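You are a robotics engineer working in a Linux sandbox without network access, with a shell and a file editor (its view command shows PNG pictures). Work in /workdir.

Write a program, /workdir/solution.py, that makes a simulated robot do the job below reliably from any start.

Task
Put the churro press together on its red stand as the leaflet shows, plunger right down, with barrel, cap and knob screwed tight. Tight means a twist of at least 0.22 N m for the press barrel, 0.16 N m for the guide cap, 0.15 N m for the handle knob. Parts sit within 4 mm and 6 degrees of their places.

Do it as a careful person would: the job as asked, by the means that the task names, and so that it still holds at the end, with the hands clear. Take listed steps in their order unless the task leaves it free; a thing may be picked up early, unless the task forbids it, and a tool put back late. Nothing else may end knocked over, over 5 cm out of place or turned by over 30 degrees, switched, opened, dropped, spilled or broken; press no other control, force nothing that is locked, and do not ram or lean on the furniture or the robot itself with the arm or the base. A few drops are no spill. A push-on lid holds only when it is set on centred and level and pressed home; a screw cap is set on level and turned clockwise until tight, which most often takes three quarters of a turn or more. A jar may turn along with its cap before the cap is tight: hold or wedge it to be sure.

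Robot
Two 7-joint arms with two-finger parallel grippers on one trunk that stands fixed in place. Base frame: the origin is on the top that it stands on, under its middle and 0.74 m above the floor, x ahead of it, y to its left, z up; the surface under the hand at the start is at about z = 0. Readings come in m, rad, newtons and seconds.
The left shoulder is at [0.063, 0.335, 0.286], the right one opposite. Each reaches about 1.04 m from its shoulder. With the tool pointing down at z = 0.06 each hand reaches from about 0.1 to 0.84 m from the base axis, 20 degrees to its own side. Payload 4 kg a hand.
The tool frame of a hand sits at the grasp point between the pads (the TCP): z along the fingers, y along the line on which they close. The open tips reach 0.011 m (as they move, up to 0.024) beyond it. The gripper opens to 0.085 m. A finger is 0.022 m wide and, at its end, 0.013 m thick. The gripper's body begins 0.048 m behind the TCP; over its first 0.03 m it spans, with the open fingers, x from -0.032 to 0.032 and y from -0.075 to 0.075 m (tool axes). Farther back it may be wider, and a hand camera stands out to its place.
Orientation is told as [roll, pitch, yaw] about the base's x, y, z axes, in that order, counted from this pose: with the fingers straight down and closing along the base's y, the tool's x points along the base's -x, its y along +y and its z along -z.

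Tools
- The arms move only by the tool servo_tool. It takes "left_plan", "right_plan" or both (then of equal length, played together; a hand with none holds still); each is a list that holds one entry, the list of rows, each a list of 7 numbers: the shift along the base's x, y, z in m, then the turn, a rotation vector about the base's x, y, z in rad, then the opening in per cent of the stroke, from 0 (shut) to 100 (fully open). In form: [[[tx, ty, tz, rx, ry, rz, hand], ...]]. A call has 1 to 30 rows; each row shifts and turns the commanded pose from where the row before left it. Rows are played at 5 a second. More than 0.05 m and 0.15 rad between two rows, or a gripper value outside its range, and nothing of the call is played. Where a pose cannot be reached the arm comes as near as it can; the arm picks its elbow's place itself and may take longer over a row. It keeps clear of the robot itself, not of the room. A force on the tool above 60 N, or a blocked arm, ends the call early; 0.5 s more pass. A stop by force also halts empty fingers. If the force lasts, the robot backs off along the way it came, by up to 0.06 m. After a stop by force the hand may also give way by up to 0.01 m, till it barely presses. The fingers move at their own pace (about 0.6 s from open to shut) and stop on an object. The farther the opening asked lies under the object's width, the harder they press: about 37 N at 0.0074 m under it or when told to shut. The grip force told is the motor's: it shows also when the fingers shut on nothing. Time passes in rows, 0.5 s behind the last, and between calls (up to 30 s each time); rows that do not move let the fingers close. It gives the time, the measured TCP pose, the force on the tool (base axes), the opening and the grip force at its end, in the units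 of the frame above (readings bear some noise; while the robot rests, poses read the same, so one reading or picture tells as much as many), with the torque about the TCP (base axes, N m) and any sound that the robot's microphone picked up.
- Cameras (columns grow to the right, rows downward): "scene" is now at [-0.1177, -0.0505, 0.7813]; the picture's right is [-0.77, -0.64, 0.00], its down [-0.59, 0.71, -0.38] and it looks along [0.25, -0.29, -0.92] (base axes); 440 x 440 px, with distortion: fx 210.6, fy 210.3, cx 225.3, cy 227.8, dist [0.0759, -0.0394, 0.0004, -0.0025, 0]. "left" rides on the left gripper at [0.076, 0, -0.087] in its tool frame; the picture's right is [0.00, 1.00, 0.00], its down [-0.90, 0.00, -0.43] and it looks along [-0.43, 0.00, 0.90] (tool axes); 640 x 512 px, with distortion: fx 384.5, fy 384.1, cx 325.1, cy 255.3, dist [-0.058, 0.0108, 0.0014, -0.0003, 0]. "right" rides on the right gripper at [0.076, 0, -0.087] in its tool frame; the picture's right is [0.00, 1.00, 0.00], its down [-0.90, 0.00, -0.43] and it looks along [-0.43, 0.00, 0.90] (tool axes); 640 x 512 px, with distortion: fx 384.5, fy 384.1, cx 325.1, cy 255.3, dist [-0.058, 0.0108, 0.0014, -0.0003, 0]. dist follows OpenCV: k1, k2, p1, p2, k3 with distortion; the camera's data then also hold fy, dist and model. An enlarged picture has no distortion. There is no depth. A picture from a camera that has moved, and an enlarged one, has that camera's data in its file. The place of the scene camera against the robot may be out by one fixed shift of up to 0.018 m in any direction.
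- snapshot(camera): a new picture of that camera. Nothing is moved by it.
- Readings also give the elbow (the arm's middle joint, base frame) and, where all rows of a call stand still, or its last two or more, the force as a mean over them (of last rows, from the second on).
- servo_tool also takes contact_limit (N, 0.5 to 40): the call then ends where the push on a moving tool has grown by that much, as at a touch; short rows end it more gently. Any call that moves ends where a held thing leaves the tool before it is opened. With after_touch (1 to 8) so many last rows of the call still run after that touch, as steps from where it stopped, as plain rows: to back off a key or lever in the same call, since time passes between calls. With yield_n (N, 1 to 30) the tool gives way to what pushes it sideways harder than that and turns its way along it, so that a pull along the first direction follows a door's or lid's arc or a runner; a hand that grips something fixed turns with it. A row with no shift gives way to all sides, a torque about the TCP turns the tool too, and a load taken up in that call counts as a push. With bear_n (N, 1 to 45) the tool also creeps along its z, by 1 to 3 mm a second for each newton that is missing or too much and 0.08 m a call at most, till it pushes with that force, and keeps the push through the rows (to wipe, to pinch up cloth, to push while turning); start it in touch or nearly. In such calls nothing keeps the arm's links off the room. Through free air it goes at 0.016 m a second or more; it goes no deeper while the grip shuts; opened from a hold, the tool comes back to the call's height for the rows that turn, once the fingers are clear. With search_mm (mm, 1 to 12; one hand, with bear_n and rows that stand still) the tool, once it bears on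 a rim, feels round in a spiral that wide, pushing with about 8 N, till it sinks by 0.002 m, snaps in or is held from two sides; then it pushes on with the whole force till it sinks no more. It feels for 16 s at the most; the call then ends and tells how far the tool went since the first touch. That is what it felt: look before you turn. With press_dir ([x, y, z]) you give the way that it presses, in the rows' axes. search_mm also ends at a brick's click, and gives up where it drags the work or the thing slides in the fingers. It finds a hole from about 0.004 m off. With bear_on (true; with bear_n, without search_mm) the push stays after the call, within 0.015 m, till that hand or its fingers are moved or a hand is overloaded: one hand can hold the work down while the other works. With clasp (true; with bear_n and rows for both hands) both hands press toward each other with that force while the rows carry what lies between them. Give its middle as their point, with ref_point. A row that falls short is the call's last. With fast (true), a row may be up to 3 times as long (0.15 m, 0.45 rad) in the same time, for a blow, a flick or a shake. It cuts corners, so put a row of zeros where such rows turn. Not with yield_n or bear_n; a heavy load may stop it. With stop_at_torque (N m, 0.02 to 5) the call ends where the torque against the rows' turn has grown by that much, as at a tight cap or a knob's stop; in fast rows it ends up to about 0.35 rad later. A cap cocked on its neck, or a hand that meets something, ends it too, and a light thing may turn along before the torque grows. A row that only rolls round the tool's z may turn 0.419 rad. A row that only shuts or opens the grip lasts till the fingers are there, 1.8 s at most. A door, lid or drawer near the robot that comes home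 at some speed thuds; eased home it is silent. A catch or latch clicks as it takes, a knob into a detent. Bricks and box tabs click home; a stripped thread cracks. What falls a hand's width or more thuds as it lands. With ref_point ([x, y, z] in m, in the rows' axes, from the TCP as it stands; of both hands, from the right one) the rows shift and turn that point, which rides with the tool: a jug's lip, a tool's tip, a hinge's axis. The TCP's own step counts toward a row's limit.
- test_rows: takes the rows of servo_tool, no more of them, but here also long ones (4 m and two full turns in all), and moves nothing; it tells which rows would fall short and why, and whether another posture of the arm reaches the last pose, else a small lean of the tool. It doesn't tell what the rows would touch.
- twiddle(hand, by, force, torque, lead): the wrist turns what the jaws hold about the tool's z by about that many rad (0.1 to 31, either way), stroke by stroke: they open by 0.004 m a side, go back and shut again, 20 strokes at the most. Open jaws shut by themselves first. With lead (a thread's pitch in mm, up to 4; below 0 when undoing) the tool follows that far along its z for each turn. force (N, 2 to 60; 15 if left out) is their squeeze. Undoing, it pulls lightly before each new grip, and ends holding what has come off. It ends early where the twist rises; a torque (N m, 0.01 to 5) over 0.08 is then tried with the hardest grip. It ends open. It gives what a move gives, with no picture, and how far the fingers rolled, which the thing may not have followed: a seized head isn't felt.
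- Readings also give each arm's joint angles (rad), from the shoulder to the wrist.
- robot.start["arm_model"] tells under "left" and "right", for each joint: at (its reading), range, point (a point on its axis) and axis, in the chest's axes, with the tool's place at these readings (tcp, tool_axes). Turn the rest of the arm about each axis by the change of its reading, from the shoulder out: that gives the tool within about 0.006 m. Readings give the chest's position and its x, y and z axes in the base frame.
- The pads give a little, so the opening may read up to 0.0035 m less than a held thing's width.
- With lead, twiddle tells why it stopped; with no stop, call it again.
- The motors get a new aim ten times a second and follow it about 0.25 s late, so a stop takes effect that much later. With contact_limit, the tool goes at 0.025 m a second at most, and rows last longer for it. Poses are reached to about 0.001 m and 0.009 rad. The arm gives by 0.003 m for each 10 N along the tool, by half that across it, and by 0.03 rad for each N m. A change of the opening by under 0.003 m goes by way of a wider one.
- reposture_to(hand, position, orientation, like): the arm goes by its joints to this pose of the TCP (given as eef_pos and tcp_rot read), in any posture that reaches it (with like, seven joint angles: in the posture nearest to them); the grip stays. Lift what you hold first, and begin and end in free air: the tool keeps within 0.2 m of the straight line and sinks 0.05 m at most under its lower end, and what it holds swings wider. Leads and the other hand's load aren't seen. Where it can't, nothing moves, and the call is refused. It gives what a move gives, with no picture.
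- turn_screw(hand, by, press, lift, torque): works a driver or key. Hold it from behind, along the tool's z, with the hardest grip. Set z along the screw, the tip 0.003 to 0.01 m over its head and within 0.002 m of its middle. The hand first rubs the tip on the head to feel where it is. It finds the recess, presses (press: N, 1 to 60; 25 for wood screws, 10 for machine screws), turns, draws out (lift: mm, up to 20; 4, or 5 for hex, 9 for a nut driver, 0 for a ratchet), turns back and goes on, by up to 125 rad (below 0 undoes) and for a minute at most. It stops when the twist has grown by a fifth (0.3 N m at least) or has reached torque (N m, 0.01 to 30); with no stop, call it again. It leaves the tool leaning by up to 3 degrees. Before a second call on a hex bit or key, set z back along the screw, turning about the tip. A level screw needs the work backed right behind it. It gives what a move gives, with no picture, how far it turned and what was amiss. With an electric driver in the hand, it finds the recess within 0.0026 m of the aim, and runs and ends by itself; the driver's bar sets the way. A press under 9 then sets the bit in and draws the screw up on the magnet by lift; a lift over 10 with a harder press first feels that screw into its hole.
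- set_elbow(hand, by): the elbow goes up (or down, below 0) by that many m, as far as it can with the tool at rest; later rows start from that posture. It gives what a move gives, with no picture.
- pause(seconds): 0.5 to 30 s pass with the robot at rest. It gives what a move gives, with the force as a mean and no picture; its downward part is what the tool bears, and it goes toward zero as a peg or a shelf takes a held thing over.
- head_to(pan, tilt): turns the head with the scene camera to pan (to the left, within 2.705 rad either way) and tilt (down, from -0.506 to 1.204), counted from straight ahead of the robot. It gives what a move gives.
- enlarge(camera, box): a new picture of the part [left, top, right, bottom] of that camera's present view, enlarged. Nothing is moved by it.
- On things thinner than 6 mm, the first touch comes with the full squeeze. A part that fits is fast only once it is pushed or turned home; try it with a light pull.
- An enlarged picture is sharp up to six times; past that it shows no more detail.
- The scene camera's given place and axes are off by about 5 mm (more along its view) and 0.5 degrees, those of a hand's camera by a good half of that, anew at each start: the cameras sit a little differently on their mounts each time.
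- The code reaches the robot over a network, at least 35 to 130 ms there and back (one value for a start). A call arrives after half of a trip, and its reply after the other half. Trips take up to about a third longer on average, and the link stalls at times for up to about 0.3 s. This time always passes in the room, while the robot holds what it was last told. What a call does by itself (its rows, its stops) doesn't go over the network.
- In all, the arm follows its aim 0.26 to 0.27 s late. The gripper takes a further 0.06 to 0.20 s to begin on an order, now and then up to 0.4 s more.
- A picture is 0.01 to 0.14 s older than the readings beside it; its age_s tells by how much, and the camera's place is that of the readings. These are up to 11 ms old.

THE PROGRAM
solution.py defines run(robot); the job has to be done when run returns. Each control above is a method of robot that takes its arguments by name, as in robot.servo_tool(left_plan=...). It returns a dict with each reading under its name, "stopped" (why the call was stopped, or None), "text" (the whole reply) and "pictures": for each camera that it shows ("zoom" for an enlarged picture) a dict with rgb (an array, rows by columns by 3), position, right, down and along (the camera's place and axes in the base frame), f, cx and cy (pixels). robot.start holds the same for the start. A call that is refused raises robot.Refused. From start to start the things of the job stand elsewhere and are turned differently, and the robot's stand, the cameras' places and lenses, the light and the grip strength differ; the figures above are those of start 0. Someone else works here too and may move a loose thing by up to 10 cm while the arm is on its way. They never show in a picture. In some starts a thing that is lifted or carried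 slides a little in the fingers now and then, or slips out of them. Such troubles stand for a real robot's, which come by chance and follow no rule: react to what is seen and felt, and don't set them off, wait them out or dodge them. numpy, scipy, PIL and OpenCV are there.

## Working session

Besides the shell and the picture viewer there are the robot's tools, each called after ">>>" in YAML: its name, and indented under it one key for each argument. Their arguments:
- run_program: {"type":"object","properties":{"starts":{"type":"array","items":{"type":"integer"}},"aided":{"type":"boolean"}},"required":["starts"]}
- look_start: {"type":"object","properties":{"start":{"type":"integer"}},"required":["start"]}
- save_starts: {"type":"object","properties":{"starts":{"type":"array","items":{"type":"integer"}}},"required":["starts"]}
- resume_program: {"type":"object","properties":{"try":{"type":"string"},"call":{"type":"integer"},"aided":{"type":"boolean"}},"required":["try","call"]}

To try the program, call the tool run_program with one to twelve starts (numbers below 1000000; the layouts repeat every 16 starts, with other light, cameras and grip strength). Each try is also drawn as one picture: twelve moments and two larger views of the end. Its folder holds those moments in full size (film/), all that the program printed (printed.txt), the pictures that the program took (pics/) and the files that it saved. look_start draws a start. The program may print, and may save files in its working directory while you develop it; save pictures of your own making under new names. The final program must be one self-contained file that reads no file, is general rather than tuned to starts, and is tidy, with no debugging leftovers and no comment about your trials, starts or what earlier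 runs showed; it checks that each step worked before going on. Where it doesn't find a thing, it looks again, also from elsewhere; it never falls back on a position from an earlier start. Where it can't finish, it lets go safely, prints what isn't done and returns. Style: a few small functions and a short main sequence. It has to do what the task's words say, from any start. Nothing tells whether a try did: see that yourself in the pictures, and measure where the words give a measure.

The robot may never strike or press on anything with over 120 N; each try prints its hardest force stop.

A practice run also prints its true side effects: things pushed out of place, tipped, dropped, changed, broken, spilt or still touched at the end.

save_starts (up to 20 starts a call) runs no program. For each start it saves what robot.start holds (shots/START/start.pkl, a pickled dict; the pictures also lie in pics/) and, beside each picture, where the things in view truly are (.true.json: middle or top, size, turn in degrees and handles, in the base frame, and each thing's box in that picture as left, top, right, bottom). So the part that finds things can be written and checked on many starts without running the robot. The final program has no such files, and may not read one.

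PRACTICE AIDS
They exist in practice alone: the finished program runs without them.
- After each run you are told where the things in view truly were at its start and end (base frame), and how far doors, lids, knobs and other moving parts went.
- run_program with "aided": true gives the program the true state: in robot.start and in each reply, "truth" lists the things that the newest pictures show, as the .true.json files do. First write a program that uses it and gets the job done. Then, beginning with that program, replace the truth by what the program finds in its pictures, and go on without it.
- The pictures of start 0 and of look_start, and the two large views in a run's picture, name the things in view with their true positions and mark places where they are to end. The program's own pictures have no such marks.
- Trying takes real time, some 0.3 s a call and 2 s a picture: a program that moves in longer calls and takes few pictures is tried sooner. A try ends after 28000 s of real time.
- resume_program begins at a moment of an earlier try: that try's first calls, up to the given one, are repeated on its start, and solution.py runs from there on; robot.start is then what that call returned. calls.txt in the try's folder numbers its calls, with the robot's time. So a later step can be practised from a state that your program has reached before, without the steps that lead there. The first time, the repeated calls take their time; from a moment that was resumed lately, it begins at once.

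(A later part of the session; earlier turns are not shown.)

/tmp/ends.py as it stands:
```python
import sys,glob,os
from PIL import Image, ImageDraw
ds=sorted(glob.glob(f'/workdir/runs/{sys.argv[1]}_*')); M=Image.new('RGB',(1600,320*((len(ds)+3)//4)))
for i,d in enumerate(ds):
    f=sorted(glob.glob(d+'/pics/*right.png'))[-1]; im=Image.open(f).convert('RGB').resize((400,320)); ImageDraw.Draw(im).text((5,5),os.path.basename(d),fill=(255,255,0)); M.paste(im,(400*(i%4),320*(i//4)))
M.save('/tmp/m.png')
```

View /tmp/m.png

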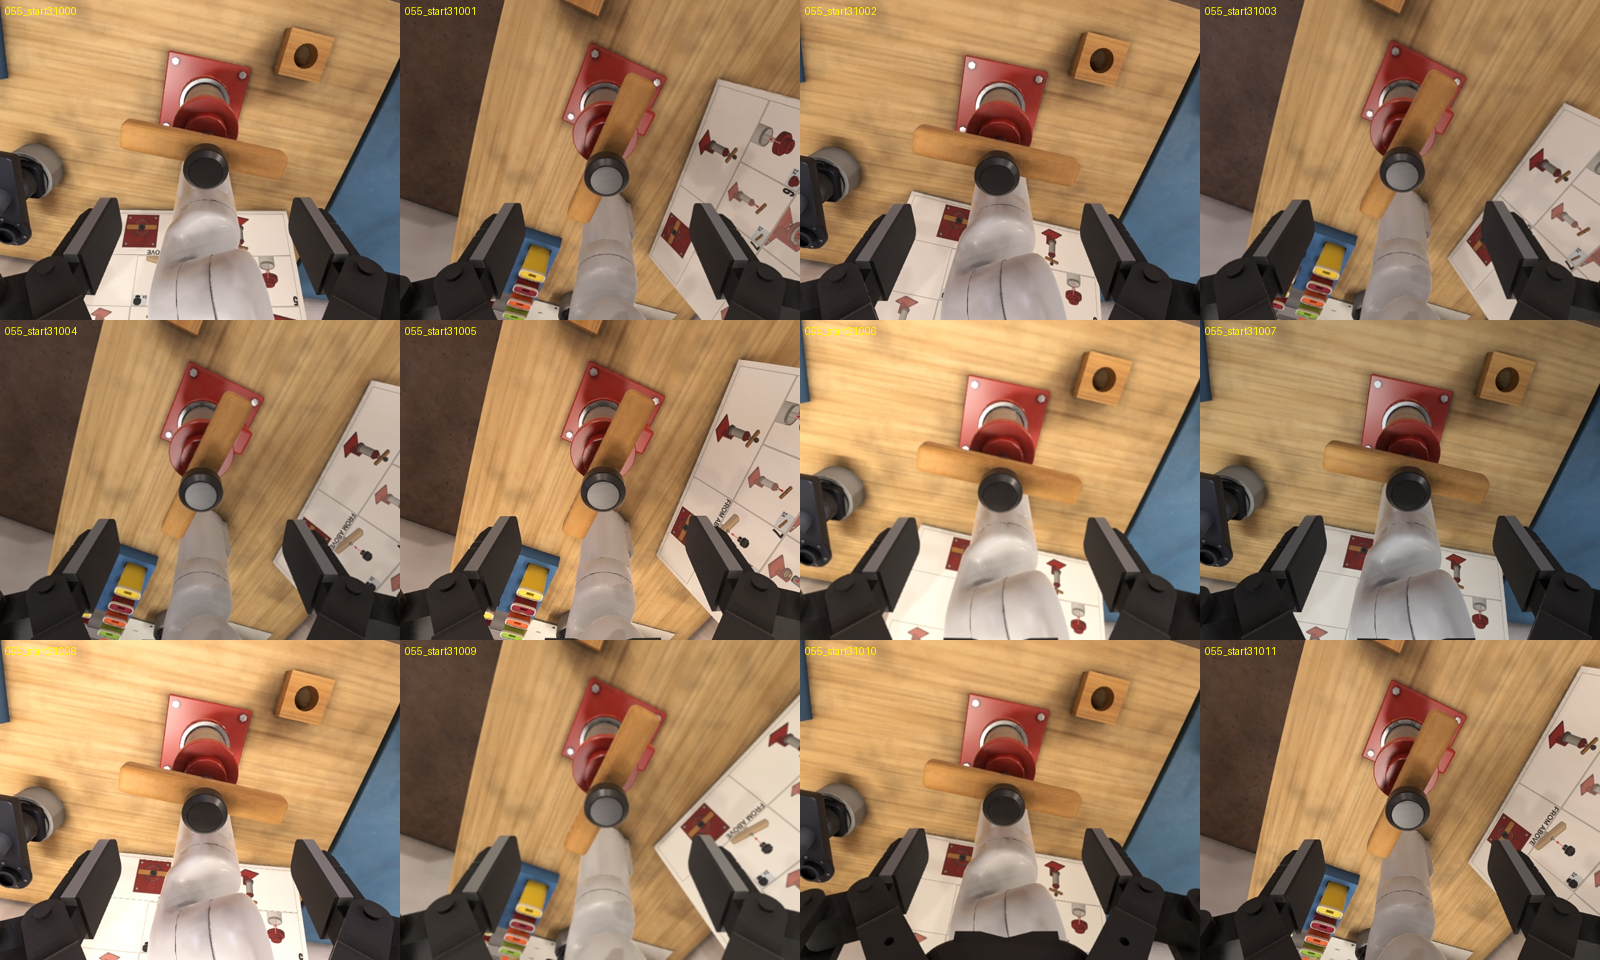

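>>> run_program:
  starts: [31012,31013,31014,31015,42000,42001,42002,42003,42004,42005,42006,42007]

```text
start 31012: the program ran to its end; ended at 1208 s after 585 calls; force stops 0; side effects: none; picture: runs/056_start31012/film.png
truly, at the start (base frame, m): star nozzle middle [0.139, -0.703, 0.025], turned -50.0 degrees; plunger middle [0.024, -0.439, 0.083], turned -18.0 degrees; cross handle middle [0.285, -0.548, 0.01], turned -91.0 degrees; press barrel middle [0.036, -0.735, 0.058], turned 175.0 degrees; guide cap middle [0.234, -0.375, 0.015], turned 93.0 degrees; hibiscus mould middle [0.238, -0.027, 0.053], turned 90.0 degrees; pineapple mould middle [0.238, -0.079, 0.053], turned 90.0 degrees; mamey mould middle [0.238, -0.131, 0.053], turned 90.0 degrees; lime mould middle [0.238, -0.183, 0.053], turned 90.0 degrees; nozzle rest middle [0.248, -0.69, 0.017], turned 90.0 degrees; lime mould middle [0.158, -0.027, 0.053], turned 90.0 degrees; mamey mould middle [0.158, -0.079, 0.053], turned 90.0 degrees
truly, at the end (base frame, m): cross handle middle [0.157, -0.55, 0.253], turned -91.0 degrees; press barrel middle [0.158, -0.55, 0.147], turned 11.0 degrees; guide cap middle [0.158, -0.55, 0.212], turned -136.0 degrees; handle knob middle [0.157, -0.55, 0.277], turned -95.0 degrees; lime mould middle [0.238, -0.183, 0.053], turned 90.0 degrees; mamey mould middle [0.238, -0.131, 0.053], turned 90.0 degrees; pineapple mould middle [0.158, -0.183, 0.053], turned 90.0 degrees; hibiscus mould middle [0.158, -0.131, 0.053], turned 90.0 degrees; pineapple mould middle [0.238, -0.079, 0.053], turned 90.0 degrees; nozzle rest middle [0.25, -0.69, 0.017], turned 90.0 degrees; mamey mould middle [0.158, -0.079, 0.053], turned 90.0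 degrees; mould holder middle [0.198, -0.105, 0.016], turned 90.0 degrees; hibiscus mould middle [0.238, -0.027, 0.053], turned 90.0 degrees; lime mould middle [0.158, -0.027, 0.053], turned 90.0 degrees; leaflet middle [-0.182, -0.487, 0.133], turned 100.0 degrees
nozzle: a move was stopped: stopped in row 9 (right hand): the held thing left the tool; the commanded pose is now the measured one
nozzle: a move was stopped: stopped in row 6 (right hand): the held thing left the tool; the commanded pose is now the measured one

start 31013: the program ran to its end; ended at 1261 s after 581 calls; force stops 0; side effects: none; picture: runs/056_start31013/film.png
truly, at the start (base frame, m): star nozzle middle [0.223, -0.779, 0.025], turned 51.0 degrees; plunger middle [-0.015, -0.563, 0.083], turned -65.0 degrees; cross handle middle [0.266, -0.446, 0.01], turned -108.0 degrees; press barrel middle [0.0, -0.719, 0.058], turned -93.0 degrees; guide cap middle [0.274, -0.298, 0.015], turned -58.0 degrees; handle knob middle [0.137, -0.434, 0.015], turned 54.0 degrees; nozzle rest middle [0.248, -0.69, 0.017], turned 90.0 degrees; leaflet middle [-0.206, -0.601, 0.133], turned 93.0 degrees; hibiscus mould middle [0.238, -0.027, 0.053], turned 90.0 degrees; pineapple mould middle [0.238, -0.079, 0.053], turned 90.0 degrees; mamey mould middle [0.238, -0.131, 0.053], turned 90.0 degrees; lime mould middle [0.238, -0.183, 0.053], turned 90.0 degrees; hopper middle [0.243, -0.99, 0.048], turned 90.0 degrees
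truly, at the end (base frame, m): cross handle middle [0.158, -0.55, 0.253], turned 90.0 degrees; press barrel middle [0.158, -0.55, 0.147], turned 108.0 degrees; guide cap middle [0.158, -0.55, 0.212], turned 47.0 degrees; handle knob middle [0.158, -0.55, 0.277], turned -177.0 degrees; lime mould middle [0.238, -0.183, 0.053], turned 90.0 degrees; mamey mould middle [0.238, -0.131, 0.053], turned 90.0 degrees; pineapple mould middle [0.158, -0.183, 0.053], turned 90.0 degrees; hibiscus mould middle [0.158, -0.131, 0.053], turned 90.0 degrees; pineapple mould middle [0.238, -0.079, 0.053], turned 90.0 degrees; nozzle rest middle [0.248, -0.69, 0.017], turned 90.0 degrees; mamey mould middle [0.158, -0.079, 0.053], turned 90.0 degrees; mould holder middle [0.198, -0.105, 0.016], turned 90.0 degrees; hibiscus mould middle [0.238, -0.027, 0.053], turned 90.0 degrees; lime mould middle [0.158, -0.027, 0.053], turned 90.0 degrees; leaflet middle [-0.206, -0.601, 0.133], turned 93.0 degrees
plunger: a move was stopped: stopped in row 1 (right hand): the held thing left the tool; the commanded pose is now the measured one

start 31014: the program ran to its end; ended at 887 s after 424 calls; force stops 0; side effects: none; picture: runs/056_start31014/film.png
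truly, at the start (base frame, m): star nozzle middle [0.281, -0.48, 0.026], turned -32.0 degrees; plunger middle [0.078, -0.151, 0.083], turned 73.0 degrees; cross handle middle [0.354, -0.405, 0.01], turned -85.0 degrees; press barrel middle [0.176, -0.425, 0.058], turned -162.0 degrees; guide cap middle [0.321, -0.199, 0.015], turned 157.0 degrees; handle knob middle [0.223, -0.16, 0.015], turned 178.0 degrees; lime mould middle [0.288, 0.067, 0.053], turned 90.0 degrees; nozzle rest middle [0.279, -0.427, 0.017], turned 107.0 degrees; mamey mould middle [0.288, 0.119, 0.053], turned 90.0 degrees; pineapple mould middle [0.288, 0.171, 0.053], turned 90.0 degrees; pineapple mould middle [0.208, 0.067, 0.053], turned 90.0 degrees; hopper middle [0.293, -0.74, 0.048], turned 90.0 degrees; hibiscus mould middle [0.208, 0.119, 0.053], turned 90.0 degrees; hibiscus mould middle [0.288, 0.223, 0.053], turned 90.0 degrees
truly, at the end (base frame, m): plunger middle [0.207, -0.3, 0.189], turned -98.0 degrees; cross handle middle [0.207, -0.3, 0.253], turned -92.0 degrees; press barrel middle [0.208, -0.3, 0.148], turned 58.0 degrees; guide cap middle [0.208, -0.3, 0.212], turned -32.0 degrees; handle knob middle [0.207, -0.3, 0.277], turned -78.0 degrees; lime mould middle [0.288, 0.067, 0.053], turned 90.0 degrees; mamey mould middle [0.288, 0.119, 0.053], turned 90.0 degrees; pineapple mould middle [0.208, 0.067, 0.053], turned 90.0 degrees; hibiscus mould middle [0.208, 0.119, 0.053], turned 90.0 degrees; pineapple mould middle [0.288, 0.171, 0.053], turned 90.0 degrees; nozzle rest middle [0.279, -0.427, 0.017], turned 107.0 degrees; mamey mould middle [0.208, 0.171, 0.053], turned 90.0 degrees; mould holder middle [0.248, 0.145, 0.016], turned 90.0 degrees; hibiscus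 mould middle [0.288, 0.223, 0.053], turned 90.0 degrees; lime mould middle [0.208, 0.223, 0.053], turned 90.0 degrees

start 31015: the program ran to its end; ended at 856 s after 388 calls; force stops 0; side effects: none; picture: runs/056_start31015/film.png
truly, at the start (base frame, m): star nozzle middle [0.179, -0.159, 0.025], turned 98.0 degrees; plunger middle [0.064, -0.225, 0.083], turned -61.0 degrees; cross handle middle [0.313, -0.236, 0.01], turned 79.0 degrees; press barrel middle [0.181, -0.391, 0.058], turned 90.0 degrees; guide cap middle [0.3, -0.107, 0.015], turned 140.0 degrees; handle knob middle [0.091, -0.149, 0.015], turned -157.0 degrees; lime mould middle [0.288, 0.117, 0.053], turned 90.0 degrees; hopper middle [0.293, -0.69, 0.048], turned 90.0 degrees; nozzle rest middle [0.298, -0.39, 0.017], turned 90.0 degrees; mamey mould middle [0.288, 0.169, 0.053], turned 90.0 degrees; pineapple mould middle [0.288, 0.221, 0.053], turned 90.0 degrees; pineapple mould middle [0.208, 0.117, 0.053], turned 90.0 degrees
truly, at the end (base frame, m): plunger middle [0.207, -0.25, 0.189], turned 82.0 degrees; cross handle middle [0.207, -0.25, 0.253], turned -92.0 degrees; press barrel middle [0.208, -0.25, 0.147], turned -46.0 degrees; guide cap middle [0.208, -0.25, 0.212], turned -50.0 degrees; handle knob middle [0.207, -0.25, 0.277], turned -69.0 degrees; lime mould middle [0.288, 0.117, 0.053], turned 90.0 degrees; mamey mould middle [0.288, 0.169, 0.053], turned 90.0 degrees; pineapple mould middle [0.208, 0.117, 0.053], turned 90.0 degrees; hibiscus mould middle [0.208, 0.169, 0.053], turned 90.0 degrees; pineapple mould middle [0.288, 0.221, 0.053], turned 90.0 degrees; nozzle rest middle [0.298, -0.39, 0.017], turned 90.0 degrees;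 mamey mould middle [0.208, 0.221, 0.053], turned 90.0 degrees; mould holder middle [0.248, 0.195, 0.016], turned 90.0 degrees; hibiscus mould middle [0.288, 0.273, 0.053], turned 90.0 degrees; lime mould middle [0.208, 0.273, 0.053], turned 90.0 degrees; leaflet middle [-0.131, -0.322, 0.133], turned 94.0 degrees

start 42000: the program ran to its end; ended at 1003 s after 432 calls; force stops 0; side effects: none; picture: runs/056_start42000/film.png
truly, at the start (base frame, m): star nozzle middle [0.187, -0.552, 0.025], turned -80.0 degrees; plunger middle [0.173, -0.093, 0.083], turned -79.0 degrees; cross handle middle [0.322, -0.342, 0.01], turned 139.0 degrees; press barrel middle [0.122, -0.45, 0.058], turned 87.0 degrees; guide cap middle [0.303, -0.164, 0.015], turned 110.0 degrees; handle knob middle [0.209, -0.016, 0.015], turned -11.0 degrees; hopper middle [0.293, -0.74, 0.048], turned 90.0 degrees; lime mould middle [0.288, 0.067, 0.053], turned 90.0 degrees; nozzle rest middle [0.298, -0.44, 0.017], turned 90.0 degrees; mamey mould middle [0.288, 0.119, 0.053], turned 90.0 degrees; pineapple mould middle [0.208, 0.067, 0.053], turned 90.0 degrees; pineapple mould middle [0.288, 0.171, 0.053], turned 90.0 degrees
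truly, at the end (base frame, m): plunger middle [0.208, -0.3, 0.189], turned 83.0 degrees; cross handle middle [0.208, -0.3, 0.253], turned 89.0 degrees; press barrel middle [0.208, -0.3, 0.147], turned -35.0 degrees; guide cap middle [0.208, -0.3, 0.212], turned -89.0 degrees; handle knob middle [0.208, -0.3, 0.277], turned -127.0 degrees; lime mould middle [0.288, 0.067, 0.053], turned 90.0 degrees; mamey mould middle [0.288, 0.119, 0.053], turned 90.0 degrees; pineapple mould middle [0.208, 0.067, 0.053], turned 90.0 degrees; hibiscus mould middle [0.208, 0.119, 0.053], turned 90.0 degrees; pineapple mould middle [0.288, 0.171, 0.053], turned 90.0 degrees; nozzle rest middle [0.298, -0.44, 0.017], turned 90.0 degrees; mamey mould middle [0.208, 0.171, 0.053], turned 90.0 degrees; mould holder middle [0.248, 0.145, 0.016], turned 90.0 degrees; hibiscus mould middle [0.288, 0.223, 0.053], turned 90.0 degrees; lime mould middle [0.208, 0.223, 0.053], turned 90.0 degrees; leaflet middle [-0.153, -0.354, 0.133], turned 95.0 degrees

start 42001: the program ran to its end; ended at 922 s after 427 calls; force stops 0; side effects: none; picture: runs/056_start42001/film.png
truly, at the start (base frame, m): star nozzle middle [0.046, -0.711, 0.025], turned -167.0 degrees; plunger middle [0.01, -0.474, 0.083], turned -127.0 degrees; cross handle middle [0.202, -0.346, 0.01], turned 149.0 degrees; press barrel middle [0.15, -0.719, 0.058], turned -167.0 degrees; guide cap middle [0.316, -0.351, 0.015], turned 2.0 degrees; handle knob middle [0.285, -0.539, 0.015], turned 19.0 degrees; pineapple mould middle [0.238, -0.079, 0.053], turned 90.0 degrees; hibiscus mould middle [0.238, -0.027, 0.053], turned 90.0 degrees; mamey mould middle [0.238, -0.131, 0.053], turned 90.0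 degrees; lime mould middle [0.238, -0.183, 0.053], turned 90.0 degrees; nozzle rest middle [0.248, -0.69, 0.017], turned 90.0 degrees; mamey mould middle [0.158, -0.079, 0.053], turned 90.0 degrees; lime mould middle [0.158, -0.027, 0.053], turned 90.0 degrees; hibiscus mould middle [0.158, -0.131, 0.053], turned 90.0 degrees; pineapple mould middle [0.158, -0.183, 0.053], turned 90.0 degrees; mould holder middle [0.198, -0.105, 0.016], turned 90.0 degrees
truly, at the end (base frame, m): cross handle middle [0.158, -0.549, 0.253], turned 90.0 degrees; press barrel middle [0.158, -0.55, 0.147], turned 6.0 degrees; guide cap middle [0.158, -0.55, 0.212], turned 123.0 degrees; handle knob middle [0.158, -0.549, 0.277], turned 145.0 degrees; lime mould middle [0.238, -0.183, 0.053], turned 90.0 degrees; mamey mould middle [0.238, -0.131, 0.053], turned 90.0 degrees; pineapple mould middle [0.158, -0.183, 0.053], turned 90.0 degrees; hibiscus mould middle [0.158, -0.131, 0.053], turned 90.0 degrees; pineapple mould middle [0.238, -0.079, 0.053], turned 90.0 degrees; nozzle rest middle [0.248, -0.69, 0.017], turned 90.0 degrees; mamey mould middle [0.158, -0.079, 0.053], turned 90.0 degrees; mould holder middle [0.198, -0.105, 0.016], turned 90.0 degrees; hibiscus mould middle [0.238, -0.027, 0.053], turned 90.0 degrees; lime mould middle [0.158, -0.027, 0.053], turned 90.0 degrees; leaflet middle [-0.175, -0.557, 0.133], turned 79.0 degrees
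nozzle: the fingers are 0 mm apart, so the nozzle is not held properly

start 42002: the program ran to its end; ended at 1088 s after 510 calls; force stops 0; side effects: none; picture: runs/056_start42002/film.png
truly, at the start (base frame, m): star nozzle middle [0.248, -0.553, 0.025], turned -5.0 degrees; plunger middle [0.17, -0.119, 0.083], turned -136.0 degrees; cross handle middle [0.339, -0.274, 0.01], turned -59.0 degrees; press barrel middle [0.166, -0.493, 0.058], turned 116.0 degrees; guide cap middle [0.295, -0.128, 0.015], turned 80.0 degrees; handle knob middle [0.055, -0.149, 0.015], turned 161.0 degrees; hopper middle [0.293, -0.74, 0.048], turned 90.0 degrees; lime mould middle [0.288, 0.067, 0.053], turned 90.0 degrees; mamey mould middle [0.288, 0.119, 0.053], turned 90.0 degrees; nozzle rest middle [0.298, -0.44, 0.017], turned 90.0 degrees; pineapple mould middle [0.288, 0.171, 0.053], turned 90.0 degrees; pineapple mould middle [0.208, 0.067, 0.053], turned 90.0 degrees; hibiscus mould middle [0.288, 0.223, 0.053], turned 90.0 degrees; hibiscus mould middle [0.208, 0.119, 0.053], turned 90.0 degrees; mould holder middle [0.248, 0.145, 0.016], turned 90.0 degrees
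truly, at the end (base frame, m): plunger middle [0.207, -0.3, 0.189], turned 82.0 degrees; cross handle middle [0.207, -0.3, 0.253], turned -92.0 degrees; press barrel middle [0.208, -0.3, 0.147], turned -10.0 degrees; guide cap middle [0.208, -0.3, 0.212], turned -120.0 degrees; handle knob middle [0.207, -0.3, 0.277], turned -85.0 degrees; lime mould middle [0.288, 0.067, 0.053], turned 90.0 degrees; mamey mould middle [0.288, 0.119, 0.053], turned 90.0 degrees; pineapple mould middle [0.208, 0.067, 0.053], turned 90.0 degrees; hibiscus mould middle [0.208, 0.119, 0.053], turned 90.0 degrees; pineapple mould middle [0.288, 0.171, 0.053], turned 90.0 degrees; nozzle rest middle [0.298, -0.44, 0.017], turned 90.0 degrees; mamey mould middle [0.208, 0.171, 0.053], turned 90.0 degrees; mould holder middle [0.248, 0.145, 0.016], turned 90.0 degrees; hibiscus mould middle [0.288, 0.223, 0.053], turned 90.0 degrees; lime mould middle [0.208, 0.223, 0.053], turned 90.0 degrees; leaflet middle [-0.131, -0.365, 0.133], turned 89.0 degrees
barrel: a move was stopped: stopped in row 6 (right hand): the held thing left the tool; the commanded pose is now the measured one
cap: a move was stopped: stopped in row 6 (right hand): the held thing left the tool; the commanded pose is now the measured one

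start 42003: the program ran to its end; ended at 1001 s after 479 calls; force stops 0; side effects: none; picture: runs/056_start42003/film.png
truly, at the start (base frame, m): star nozzle middle [0.221, -0.768, 0.025], turned -19.0 degrees; plunger middle [0.023, -0.462, 0.083], turned 166.0 degrees; cross handle middle [0.283, -0.436, 0.01], turned -61.0 degrees; press barrel middle [0.015, -0.642, 0.058], turned 72.0 degrees; guide cap middle [0.156, -0.329, 0.015], turned -11.0 degrees; handle knob middle [0.187, -0.436, 0.015], turned -46.0 degrees; nozzle rest middle [0.248, -0.69, 0.017], turned 90.0 degrees; hopper middle [0.243, -0.99, 0.048], turned 90.0 degrees; leaflet middle [-0.168, -0.565, 0.133], turned 95.0 degrees; pineapple mould middle [0.238, -0.079, 0.053], turned 90.0 degrees; hibiscus mould middle [0.238, -0.027, 0.053], turned 90.0 degrees; mamey mould middle [0.238, -0.131, 0.053], turned 90.0 degrees; lime mould middle [0.238, -0.183, 0.053], turned 90.0 degrees; mamey mould middle [0.158, -0.079, 0.053], turned 90.0 degrees; lime mould middle [0.158, -0.027, 0.053], turned 90.0 degrees
truly, at the end (base frame, m): cross handle middle [0.158, -0.55, 0.253], turned -91.0 degrees; press barrel middle [0.158, -0.55, 0.147], turned -115.0 degrees; guide cap middle [0.158, -0.55, 0.212], turned 105.0 degrees; handle knob middle [0.158, -0.55, 0.277], turned 5.0 degrees; lime mould middle [0.238, -0.183, 0.053], turned 90.0 degrees; mamey mould middle [0.238, -0.131, 0.053], turned 90.0 degrees; pineapple mould middle [0.158, -0.183, 0.053], turned 90.0 degrees; hibiscus mould middle [0.158, -0.131, 0.053], turned 90.0 degrees; pineapple mould middle [0.238, -0.079, 0.053], turned 90.0 degrees; mamey mould middle [0.158, -0.079, 0.053],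 turned 90.0 degrees; mould holder middle [0.198, -0.105, 0.016], turned 90.0 degrees; nozzle rest middle [0.248, -0.69, 0.017], turned 90.0 degrees; hibiscus mould middle [0.238, -0.027, 0.053], turned 90.0 degrees; lime mould middle [0.158, -0.027, 0.053], turned 90.0 degrees; leaflet middle [-0.168, -0.565, 0.133], turned 95.0 degrees
barrel: a move was stopped: stopped in row 6 (right hand): the held thing left the tool; the commanded pose is now the measured one

start 42004: the program ran to its end; ended at 947 s after 429 calls; force stops 0; side effects: none; picture: runs/056_start42004/film.png
truly, at the start (base frame, m): star nozzle middle [0.139, -0.703, 0.025], turned -50.0 degrees; plunger middle [0.024, -0.439, 0.083], turned -18.0 degrees; cross handle middle [0.285, -0.548, 0.01], turned -91.0 degrees; press barrel middle [0.036, -0.735, 0.058], turned 175.0 degrees; guide cap middle [0.234, -0.375, 0.015], turned 93.0 degrees; pineapple mould middle [0.238, -0.079, 0.053], turned 90.0 degrees; mamey mould middle [0.238, -0.131, 0.053], turned 90.0 degrees; hibiscus mould middle [0.238, -0.027, 0.053], turned 90.0 degrees; lime mould middle [0.238, -0.183, 0.053], turned 90.0 degrees; mamey mould middle [0.158, -0.079, 0.053], turned 90.0 degrees; mould holder middle [0.198, -0.105, 0.016], turned 90.0 degrees; hibiscus mould middle [0.158, -0.131, 0.053], turned 90.0 degrees; lime mould middle [0.158, -0.027, 0.053], turned 90.0 degrees; pineapple mould middle [0.158, -0.183, 0.053], turned 90.0 degrees; nozzle rest middle [0.248, -0.69, 0.017], turned 90.0 degrees
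truly, at the end (base frame, m): cross handle middle [0.157, -0.55, 0.253], turned -89.0 degrees; press barrel middle [0.158, -0.55, 0.148], turned 17.0 degrees; guide cap middle [0.158, -0.55, 0.212], turned -136.0 degrees; handle knob middle [0.157, -0.55, 0.277], turned -95.0 degrees; lime mould middle [0.238, -0.183, 0.053], turned 90.0 degrees; mamey mould middle [0.238, -0.131, 0.053], turned 90.0 degrees; pineapple mould middle [0.158, -0.183, 0.053], turned 90.0 degrees; hibiscus mould middle [0.158, -0.131, 0.053], turned 90.0 degrees; pineapple mould middle [0.238, -0.079, 0.053], turned 90.0 degrees; mamey mould middle [0.158, -0.079, 0.053], turned 90.0 degrees; mould holder middle [0.198, -0.105, 0.016], turned 90.0 degrees; nozzle rest middle [0.248, -0.69, 0.017], turned 90.0 degrees; hibiscus mould middle [0.238, -0.027, 0.053], turned 90.0 degrees; lime mould middle [0.158, -0.027, 0.053], turned 90.0 degrees; leaflet middle [-0.182, -0.487, 0.133], turned 100.0 degrees

start 42005: the program ran to its end; ended at 1008 s after 486 calls; force stops 0; side effects: none; picture: runs/056_start42005/film.png
truly, at the start (base frame, m): star nozzle middle [0.223, -0.779, 0.025], turned 51.0 degrees; plunger middle [-0.015, -0.563, 0.083], turned -65.0 degrees; cross handle middle [0.266, -0.446, 0.01], turned -108.0 degrees; press barrel middle [0.0, -0.719, 0.058], turned -93.0 degrees; guide cap middle [0.274, -0.298, 0.015], turned -58.0 degrees; handle knob middle [0.137, -0.434, 0.015], turned 54.0 degrees; pineapple mould middle [0.238, -0.079, 0.053], turned 90.0 degrees; hibiscus mould middle [0.238, -0.027, 0.053], turned 90.0 degrees; mamey mould middle [0.238, -0.131, 0.053], turned 90.0 degrees; lime mould middle [0.238, -0.183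, 0.053], turned 90.0 degrees; nozzle rest middle [0.248, -0.69, 0.017], turned 90.0 degrees; mamey mould middle [0.158, -0.079, 0.053], turned 90.0 degrees; lime mould middle [0.158, -0.027, 0.053], turned 90.0 degrees; hibiscus mould middle [0.158, -0.131, 0.053], turned 90.0 degrees; leaflet middle [-0.206, -0.601, 0.133], turned 93.0 degrees; mould holder middle [0.198, -0.105, 0.016], turned 90.0 degrees
truly, at the end (base frame, m): cross handle middle [0.157, -0.55, 0.253], turned 90.0 degrees; press barrel middle [0.158, -0.55, 0.147], turned 106.0 degrees; guide cap middle [0.158, -0.55, 0.212], turned 47.0 degrees; handle knob middle [0.157, -0.55, 0.277], turned 161.0 degrees; lime mould middle [0.238, -0.183, 0.053], turned 90.0 degrees; mamey mould middle [0.238, -0.131, 0.053], turned 90.0 degrees; pineapple mould middle [0.158, -0.183, 0.053], turned 90.0 degrees; hibiscus mould middle [0.158, -0.131, 0.053], turned 90.0 degrees; pineapple mould middle [0.238, -0.079, 0.053], turned 90.0 degrees; nozzle rest middle [0.248, -0.69, 0.017], turned 90.0 degrees; mamey mould middle [0.158, -0.079, 0.053], turned 90.0 degrees; mould holder middle [0.198, -0.105, 0.016], turned 90.0 degrees; hibiscus mould middle [0.238, -0.027, 0.053], turned 90.0 degrees; lime mould middle [0.158, -0.027, 0.053], turned 90.0 degrees; leaflet middle [-0.206, -0.601, 0.133], turned 93.0 degrees
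handle: a move was stopped: stopped in row 6 (right hand): the held thing left the tool; the commanded pose is now the measured one

start 42006: the program ran to its end; ended at 879 s after 400 calls; force stops 0; side effects: none; picture: runs/056_start42006/film.png
truly, at the start (base frame, m): star nozzle middle [0.281, -0.48, 0.026], turned -32.0 degrees; plunger middle [0.078, -0.151, 0.083], turned 73.0 degrees; cross handle middle [0.354, -0.405, 0.01], turned -85.0 degrees; press barrel middle [0.176, -0.425, 0.058], turned -162.0 degrees; guide cap middle [0.321, -0.199, 0.015], turned 157.0 degrees; handle knob middle [0.223, -0.16, 0.015], turned 178.0 degrees; lime mould middle [0.288, 0.067, 0.053], turned 90.0 degrees; nozzle rest middle [0.279, -0.427, 0.017], turned 107.0 degrees; mamey mould middle [0.288, 0.119, 0.053], turned 90.0 degrees; hopper middle [0.293, -0.74, 0.048], turned 90.0 degrees; pineapple mould middle [0.288, 0.171, 0.053], turned 90.0 degrees; pineapple mould middle [0.208, 0.067, 0.053], turned 90.0 degrees
truly, at the end (base frame, m): plunger middle [0.207, -0.3, 0.189], turned -99.0 degrees; cross handle middle [0.207, -0.3, 0.253], turned -92.0 degrees; press barrel middle [0.208, -0.3, 0.147], turned 57.0 degrees; guide cap middle [0.208, -0.3, 0.212], turned -28.0 degrees; handle knob middle [0.207, -0.3, 0.277], turned -76.0 degrees; lime mould middle [0.288, 0.067, 0.053], turned 90.0 degrees; mamey mould middle [0.288, 0.119, 0.053], turned 90.0 degrees; pineapple mould middle [0.208, 0.067, 0.053], turned 90.0 degrees; hibiscus mould middle [0.208, 0.119, 0.053], turned 90.0 degrees; pineapple mould middle [0.288, 0.171, 0.053], turned 90.0 degrees; nozzle rest middle [0.279, -0.427, 0.017], turned 107.0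 degrees; mamey mould middle [0.208, 0.171, 0.053], turned 90.0 degrees; mould holder middle [0.248, 0.145, 0.016], turned 90.0 degrees; hibiscus mould middle [0.288, 0.223, 0.053], turned 90.0 degrees; lime mould middle [0.208, 0.223, 0.053], turned 90.0 degrees

start 42007: the program ran to its end; ended at 918 s after 440 calls; force stops 0; side effects: none; picture: runs/056_start42007/film.png
truly, at the start (base frame, m): star nozzle middle [0.179, -0.159, 0.025], turned 98.0 degrees; plunger middle [0.064, -0.225, 0.083], turned -61.0 degrees; cross handle middle [0.313, -0.236, 0.01], turned 79.0 degrees; press barrel middle [0.181, -0.391, 0.058], turned 90.0 degrees; guide cap middle [0.3, -0.107, 0.015], turned 140.0 degrees; handle knob middle [0.091, -0.149, 0.015], turned -157.0 degrees; lime mould middle [0.288, 0.117, 0.053], turned 90.0 degrees; nozzle rest middle [0.298, -0.39, 0.017], turned 90.0 degrees; mamey mould middle [0.288, 0.169, 0.053], turned 90.0 degrees; pineapple mould middle [0.208, 0.117, 0.053], turned 90.0 degrees; hopper middle [0.293, -0.69, 0.048], turned 90.0 degrees; pineapple mould middle [0.288, 0.221, 0.053], turned 90.0 degrees; hibiscus mould middle [0.208, 0.169, 0.053], turned 90.0 degrees; mould holder middle [0.248, 0.195, 0.016], turned 90.0 degrees
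truly, at the end (base frame, m): plunger middle [0.207, -0.25, 0.189], turned 81.0 degrees; cross handle middle [0.207, -0.25, 0.253], turned -93.0 degrees; press barrel middle [0.208, -0.25, 0.147], turned -47.0 degrees; guide cap middle [0.208, -0.25, 0.212], turned -52.0 degrees; handle knob middle [0.207, -0.25, 0.277], turned -64.0 degrees; lime mould middle [0.288, 0.117, 0.053], turned 90.0 degrees; mamey mould middle [0.288, 0.169, 0.053], turned 90.0 degrees; pineapple mould middle [0.208, 0.117, 0.053], turned 90.0 degrees; hibiscus mould middle [0.208, 0.169, 0.053], turned 90.0 degrees; pineapple mould middle [0.288, 0.221, 0.053], turned 90.0 degrees; mamey mould middle [0.208, 0.221, 0.053], turned 90.0 degrees; nozzle rest middle [0.298, -0.39, 0.017], turned 90.0 degrees; mould holder middle [0.248, 0.195, 0.016], turned 90.0 degrees; hibiscus mould middle [0.288, 0.273, 0.053], turned 90.0 degrees; lime mould middle [0.208, 0.273, 0.053], turned 90.0 degrees; leaflet middle [-0.131, -0.322, 0.133], turned 94.0 degrees
```

```bash
cd /workdir; python3 /tmp/ends.py 056; md5sum solution.py dev/final_v2.py; for d in runs/05[56]_*; do echo $(basename $d) slips $(grep -c "left the tool" $d/printed.txt) other $(grep -v "left the tool" $d/printed.txt | grep -c .) twiddles $(grep -c twiddle $d/calls.txt) $(cmp -s $d/solution.py solution.py && echo same); done; grep -n -i -E "open\(|pickle|truth|start ?[0-9]|trial|debug|import " solution.py
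```

```text
36e164bf63bc48fc317f6cd6f6417a91  solution.py
36e164bf63bc48fc317f6cd6f6417a91  dev/final_v2.py
055_start31000 slips 1 other 0 twiddles 30 same
055_start31001 slips 2 other 1 twiddles 31 same
055_start31002 slips 0 other 0 twiddles 31 same
055_start31003 slips 0 other 0 twiddles 29 same
055_start31004 slips 0 other 0 twiddles 31 same
055_start31005 slips 0 other 0 twiddles 30 same
055_start31006 slips 0 other 0 twiddles 30 same
055_start31007 slips 2 other 0 twiddles 32 same
055_start31008 slips 0 other 1 twiddles 30 same
055_start31009 slips 0 other 0 twiddles 30 same
055_start31010 slips 1 other 0 twiddles 31 same
055_start31011 slips 0 other 0 twiddles 31 same
056_start31012 slips 2 other 0 twiddles 31 same
056_start31013 slips 1 other 0 twiddles 30 same
056_start31014 slips 0 other 0 twiddles 30 same
056_start31015 slips 0 other 0 twiddles 30 same
056_start42000 slips 0 other 0 twiddles 34 same
056_start42001 slips 0 other 1 twiddles 30 same
056_start42002 slips 2 other 0 twiddles 31 same
056_start42003 slips 1 other 0 twiddles 31 same
056_start42004 slips 0 other 0 twiddles 31 same
056_start42005 slips 1 other 0 twiddles 31 same
056_start42006 slips 0 other 0 twiddles 30 same
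056_start42007 slips 0 other 0 twiddles 30 same
6:import contextlib
7:import functools
8:import itertools
9:from dataclasses import dataclass, replace
11:import cv2
12:import numpy as np
13:from scipy import ndimage
14:from scipy.linalg import block_diag
15:from scipy.spatial.transform import Rotation
```

View /tmp/m.png

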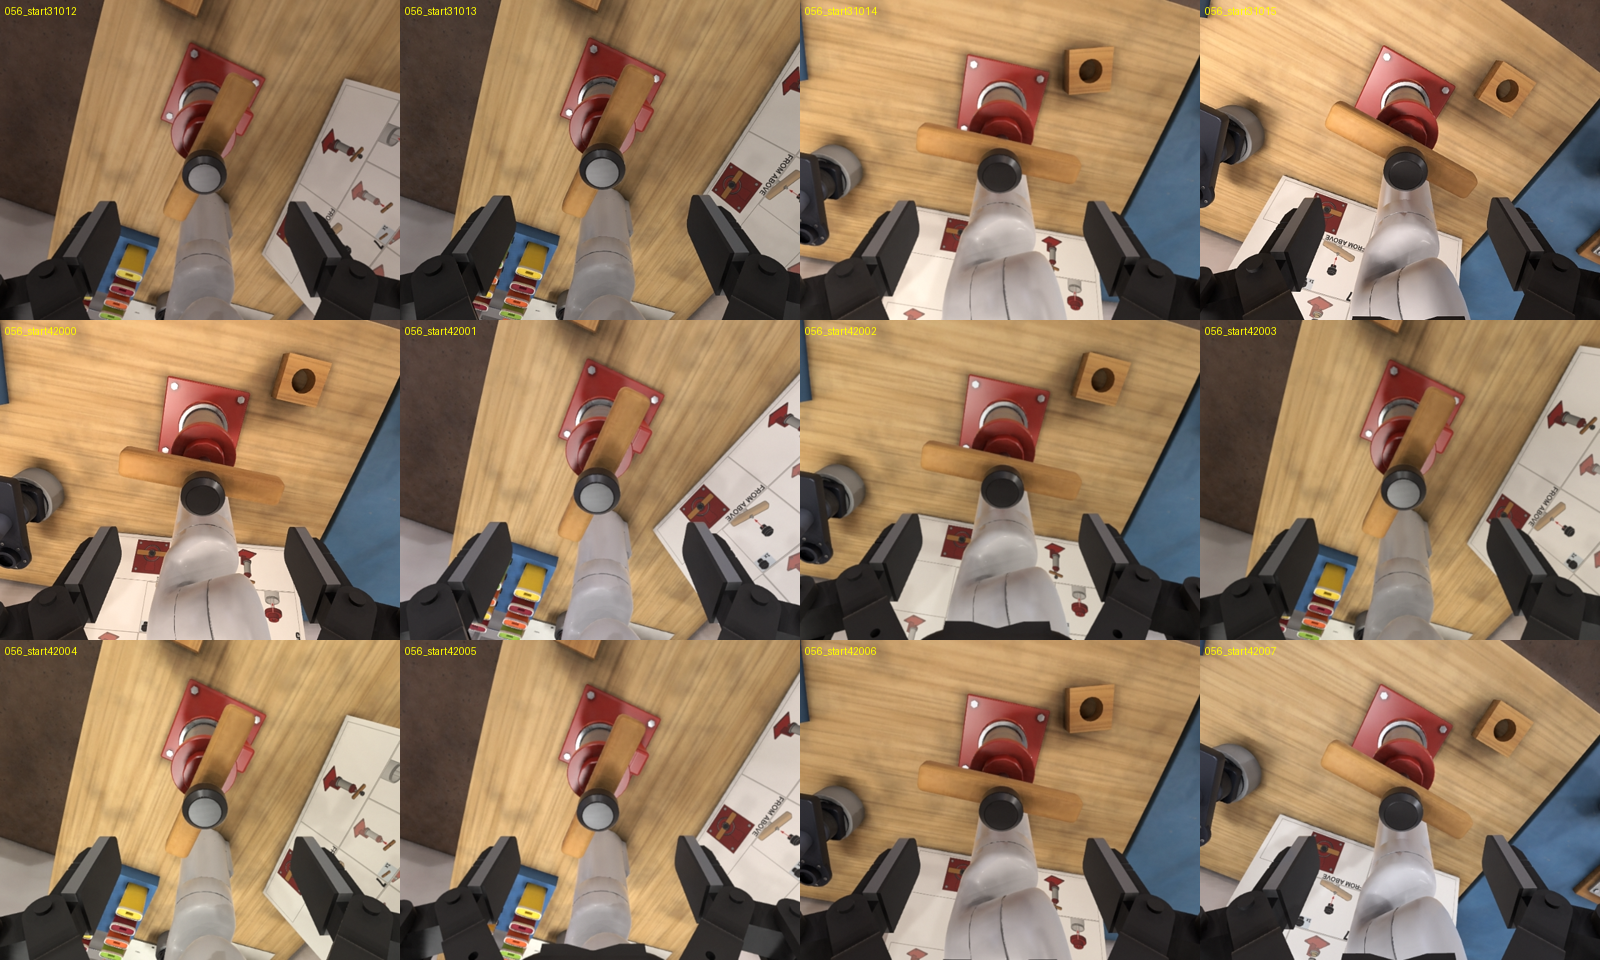

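View /workdir/runs/056_start31012/film.png

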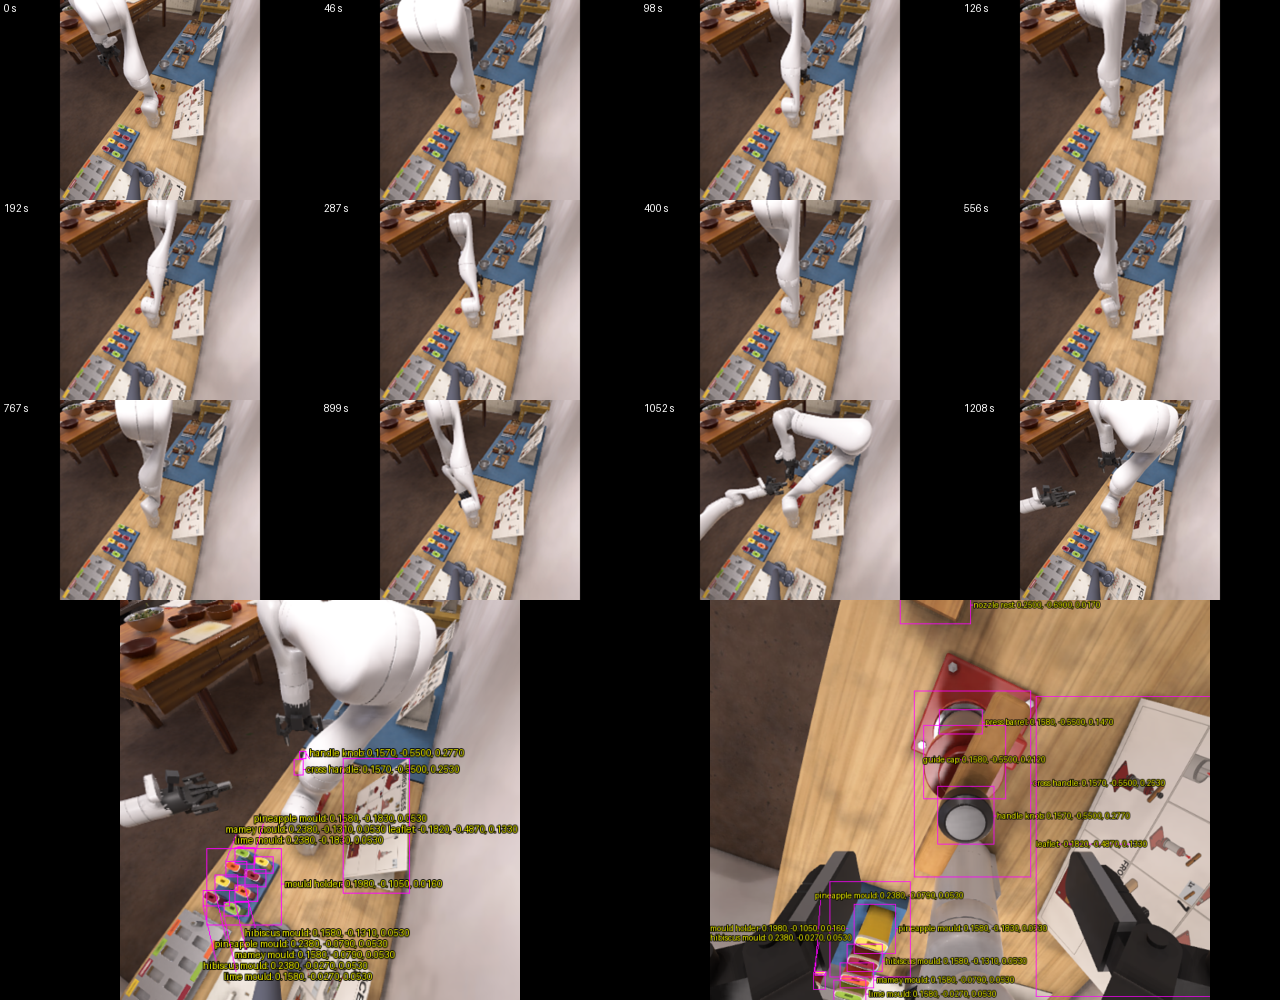

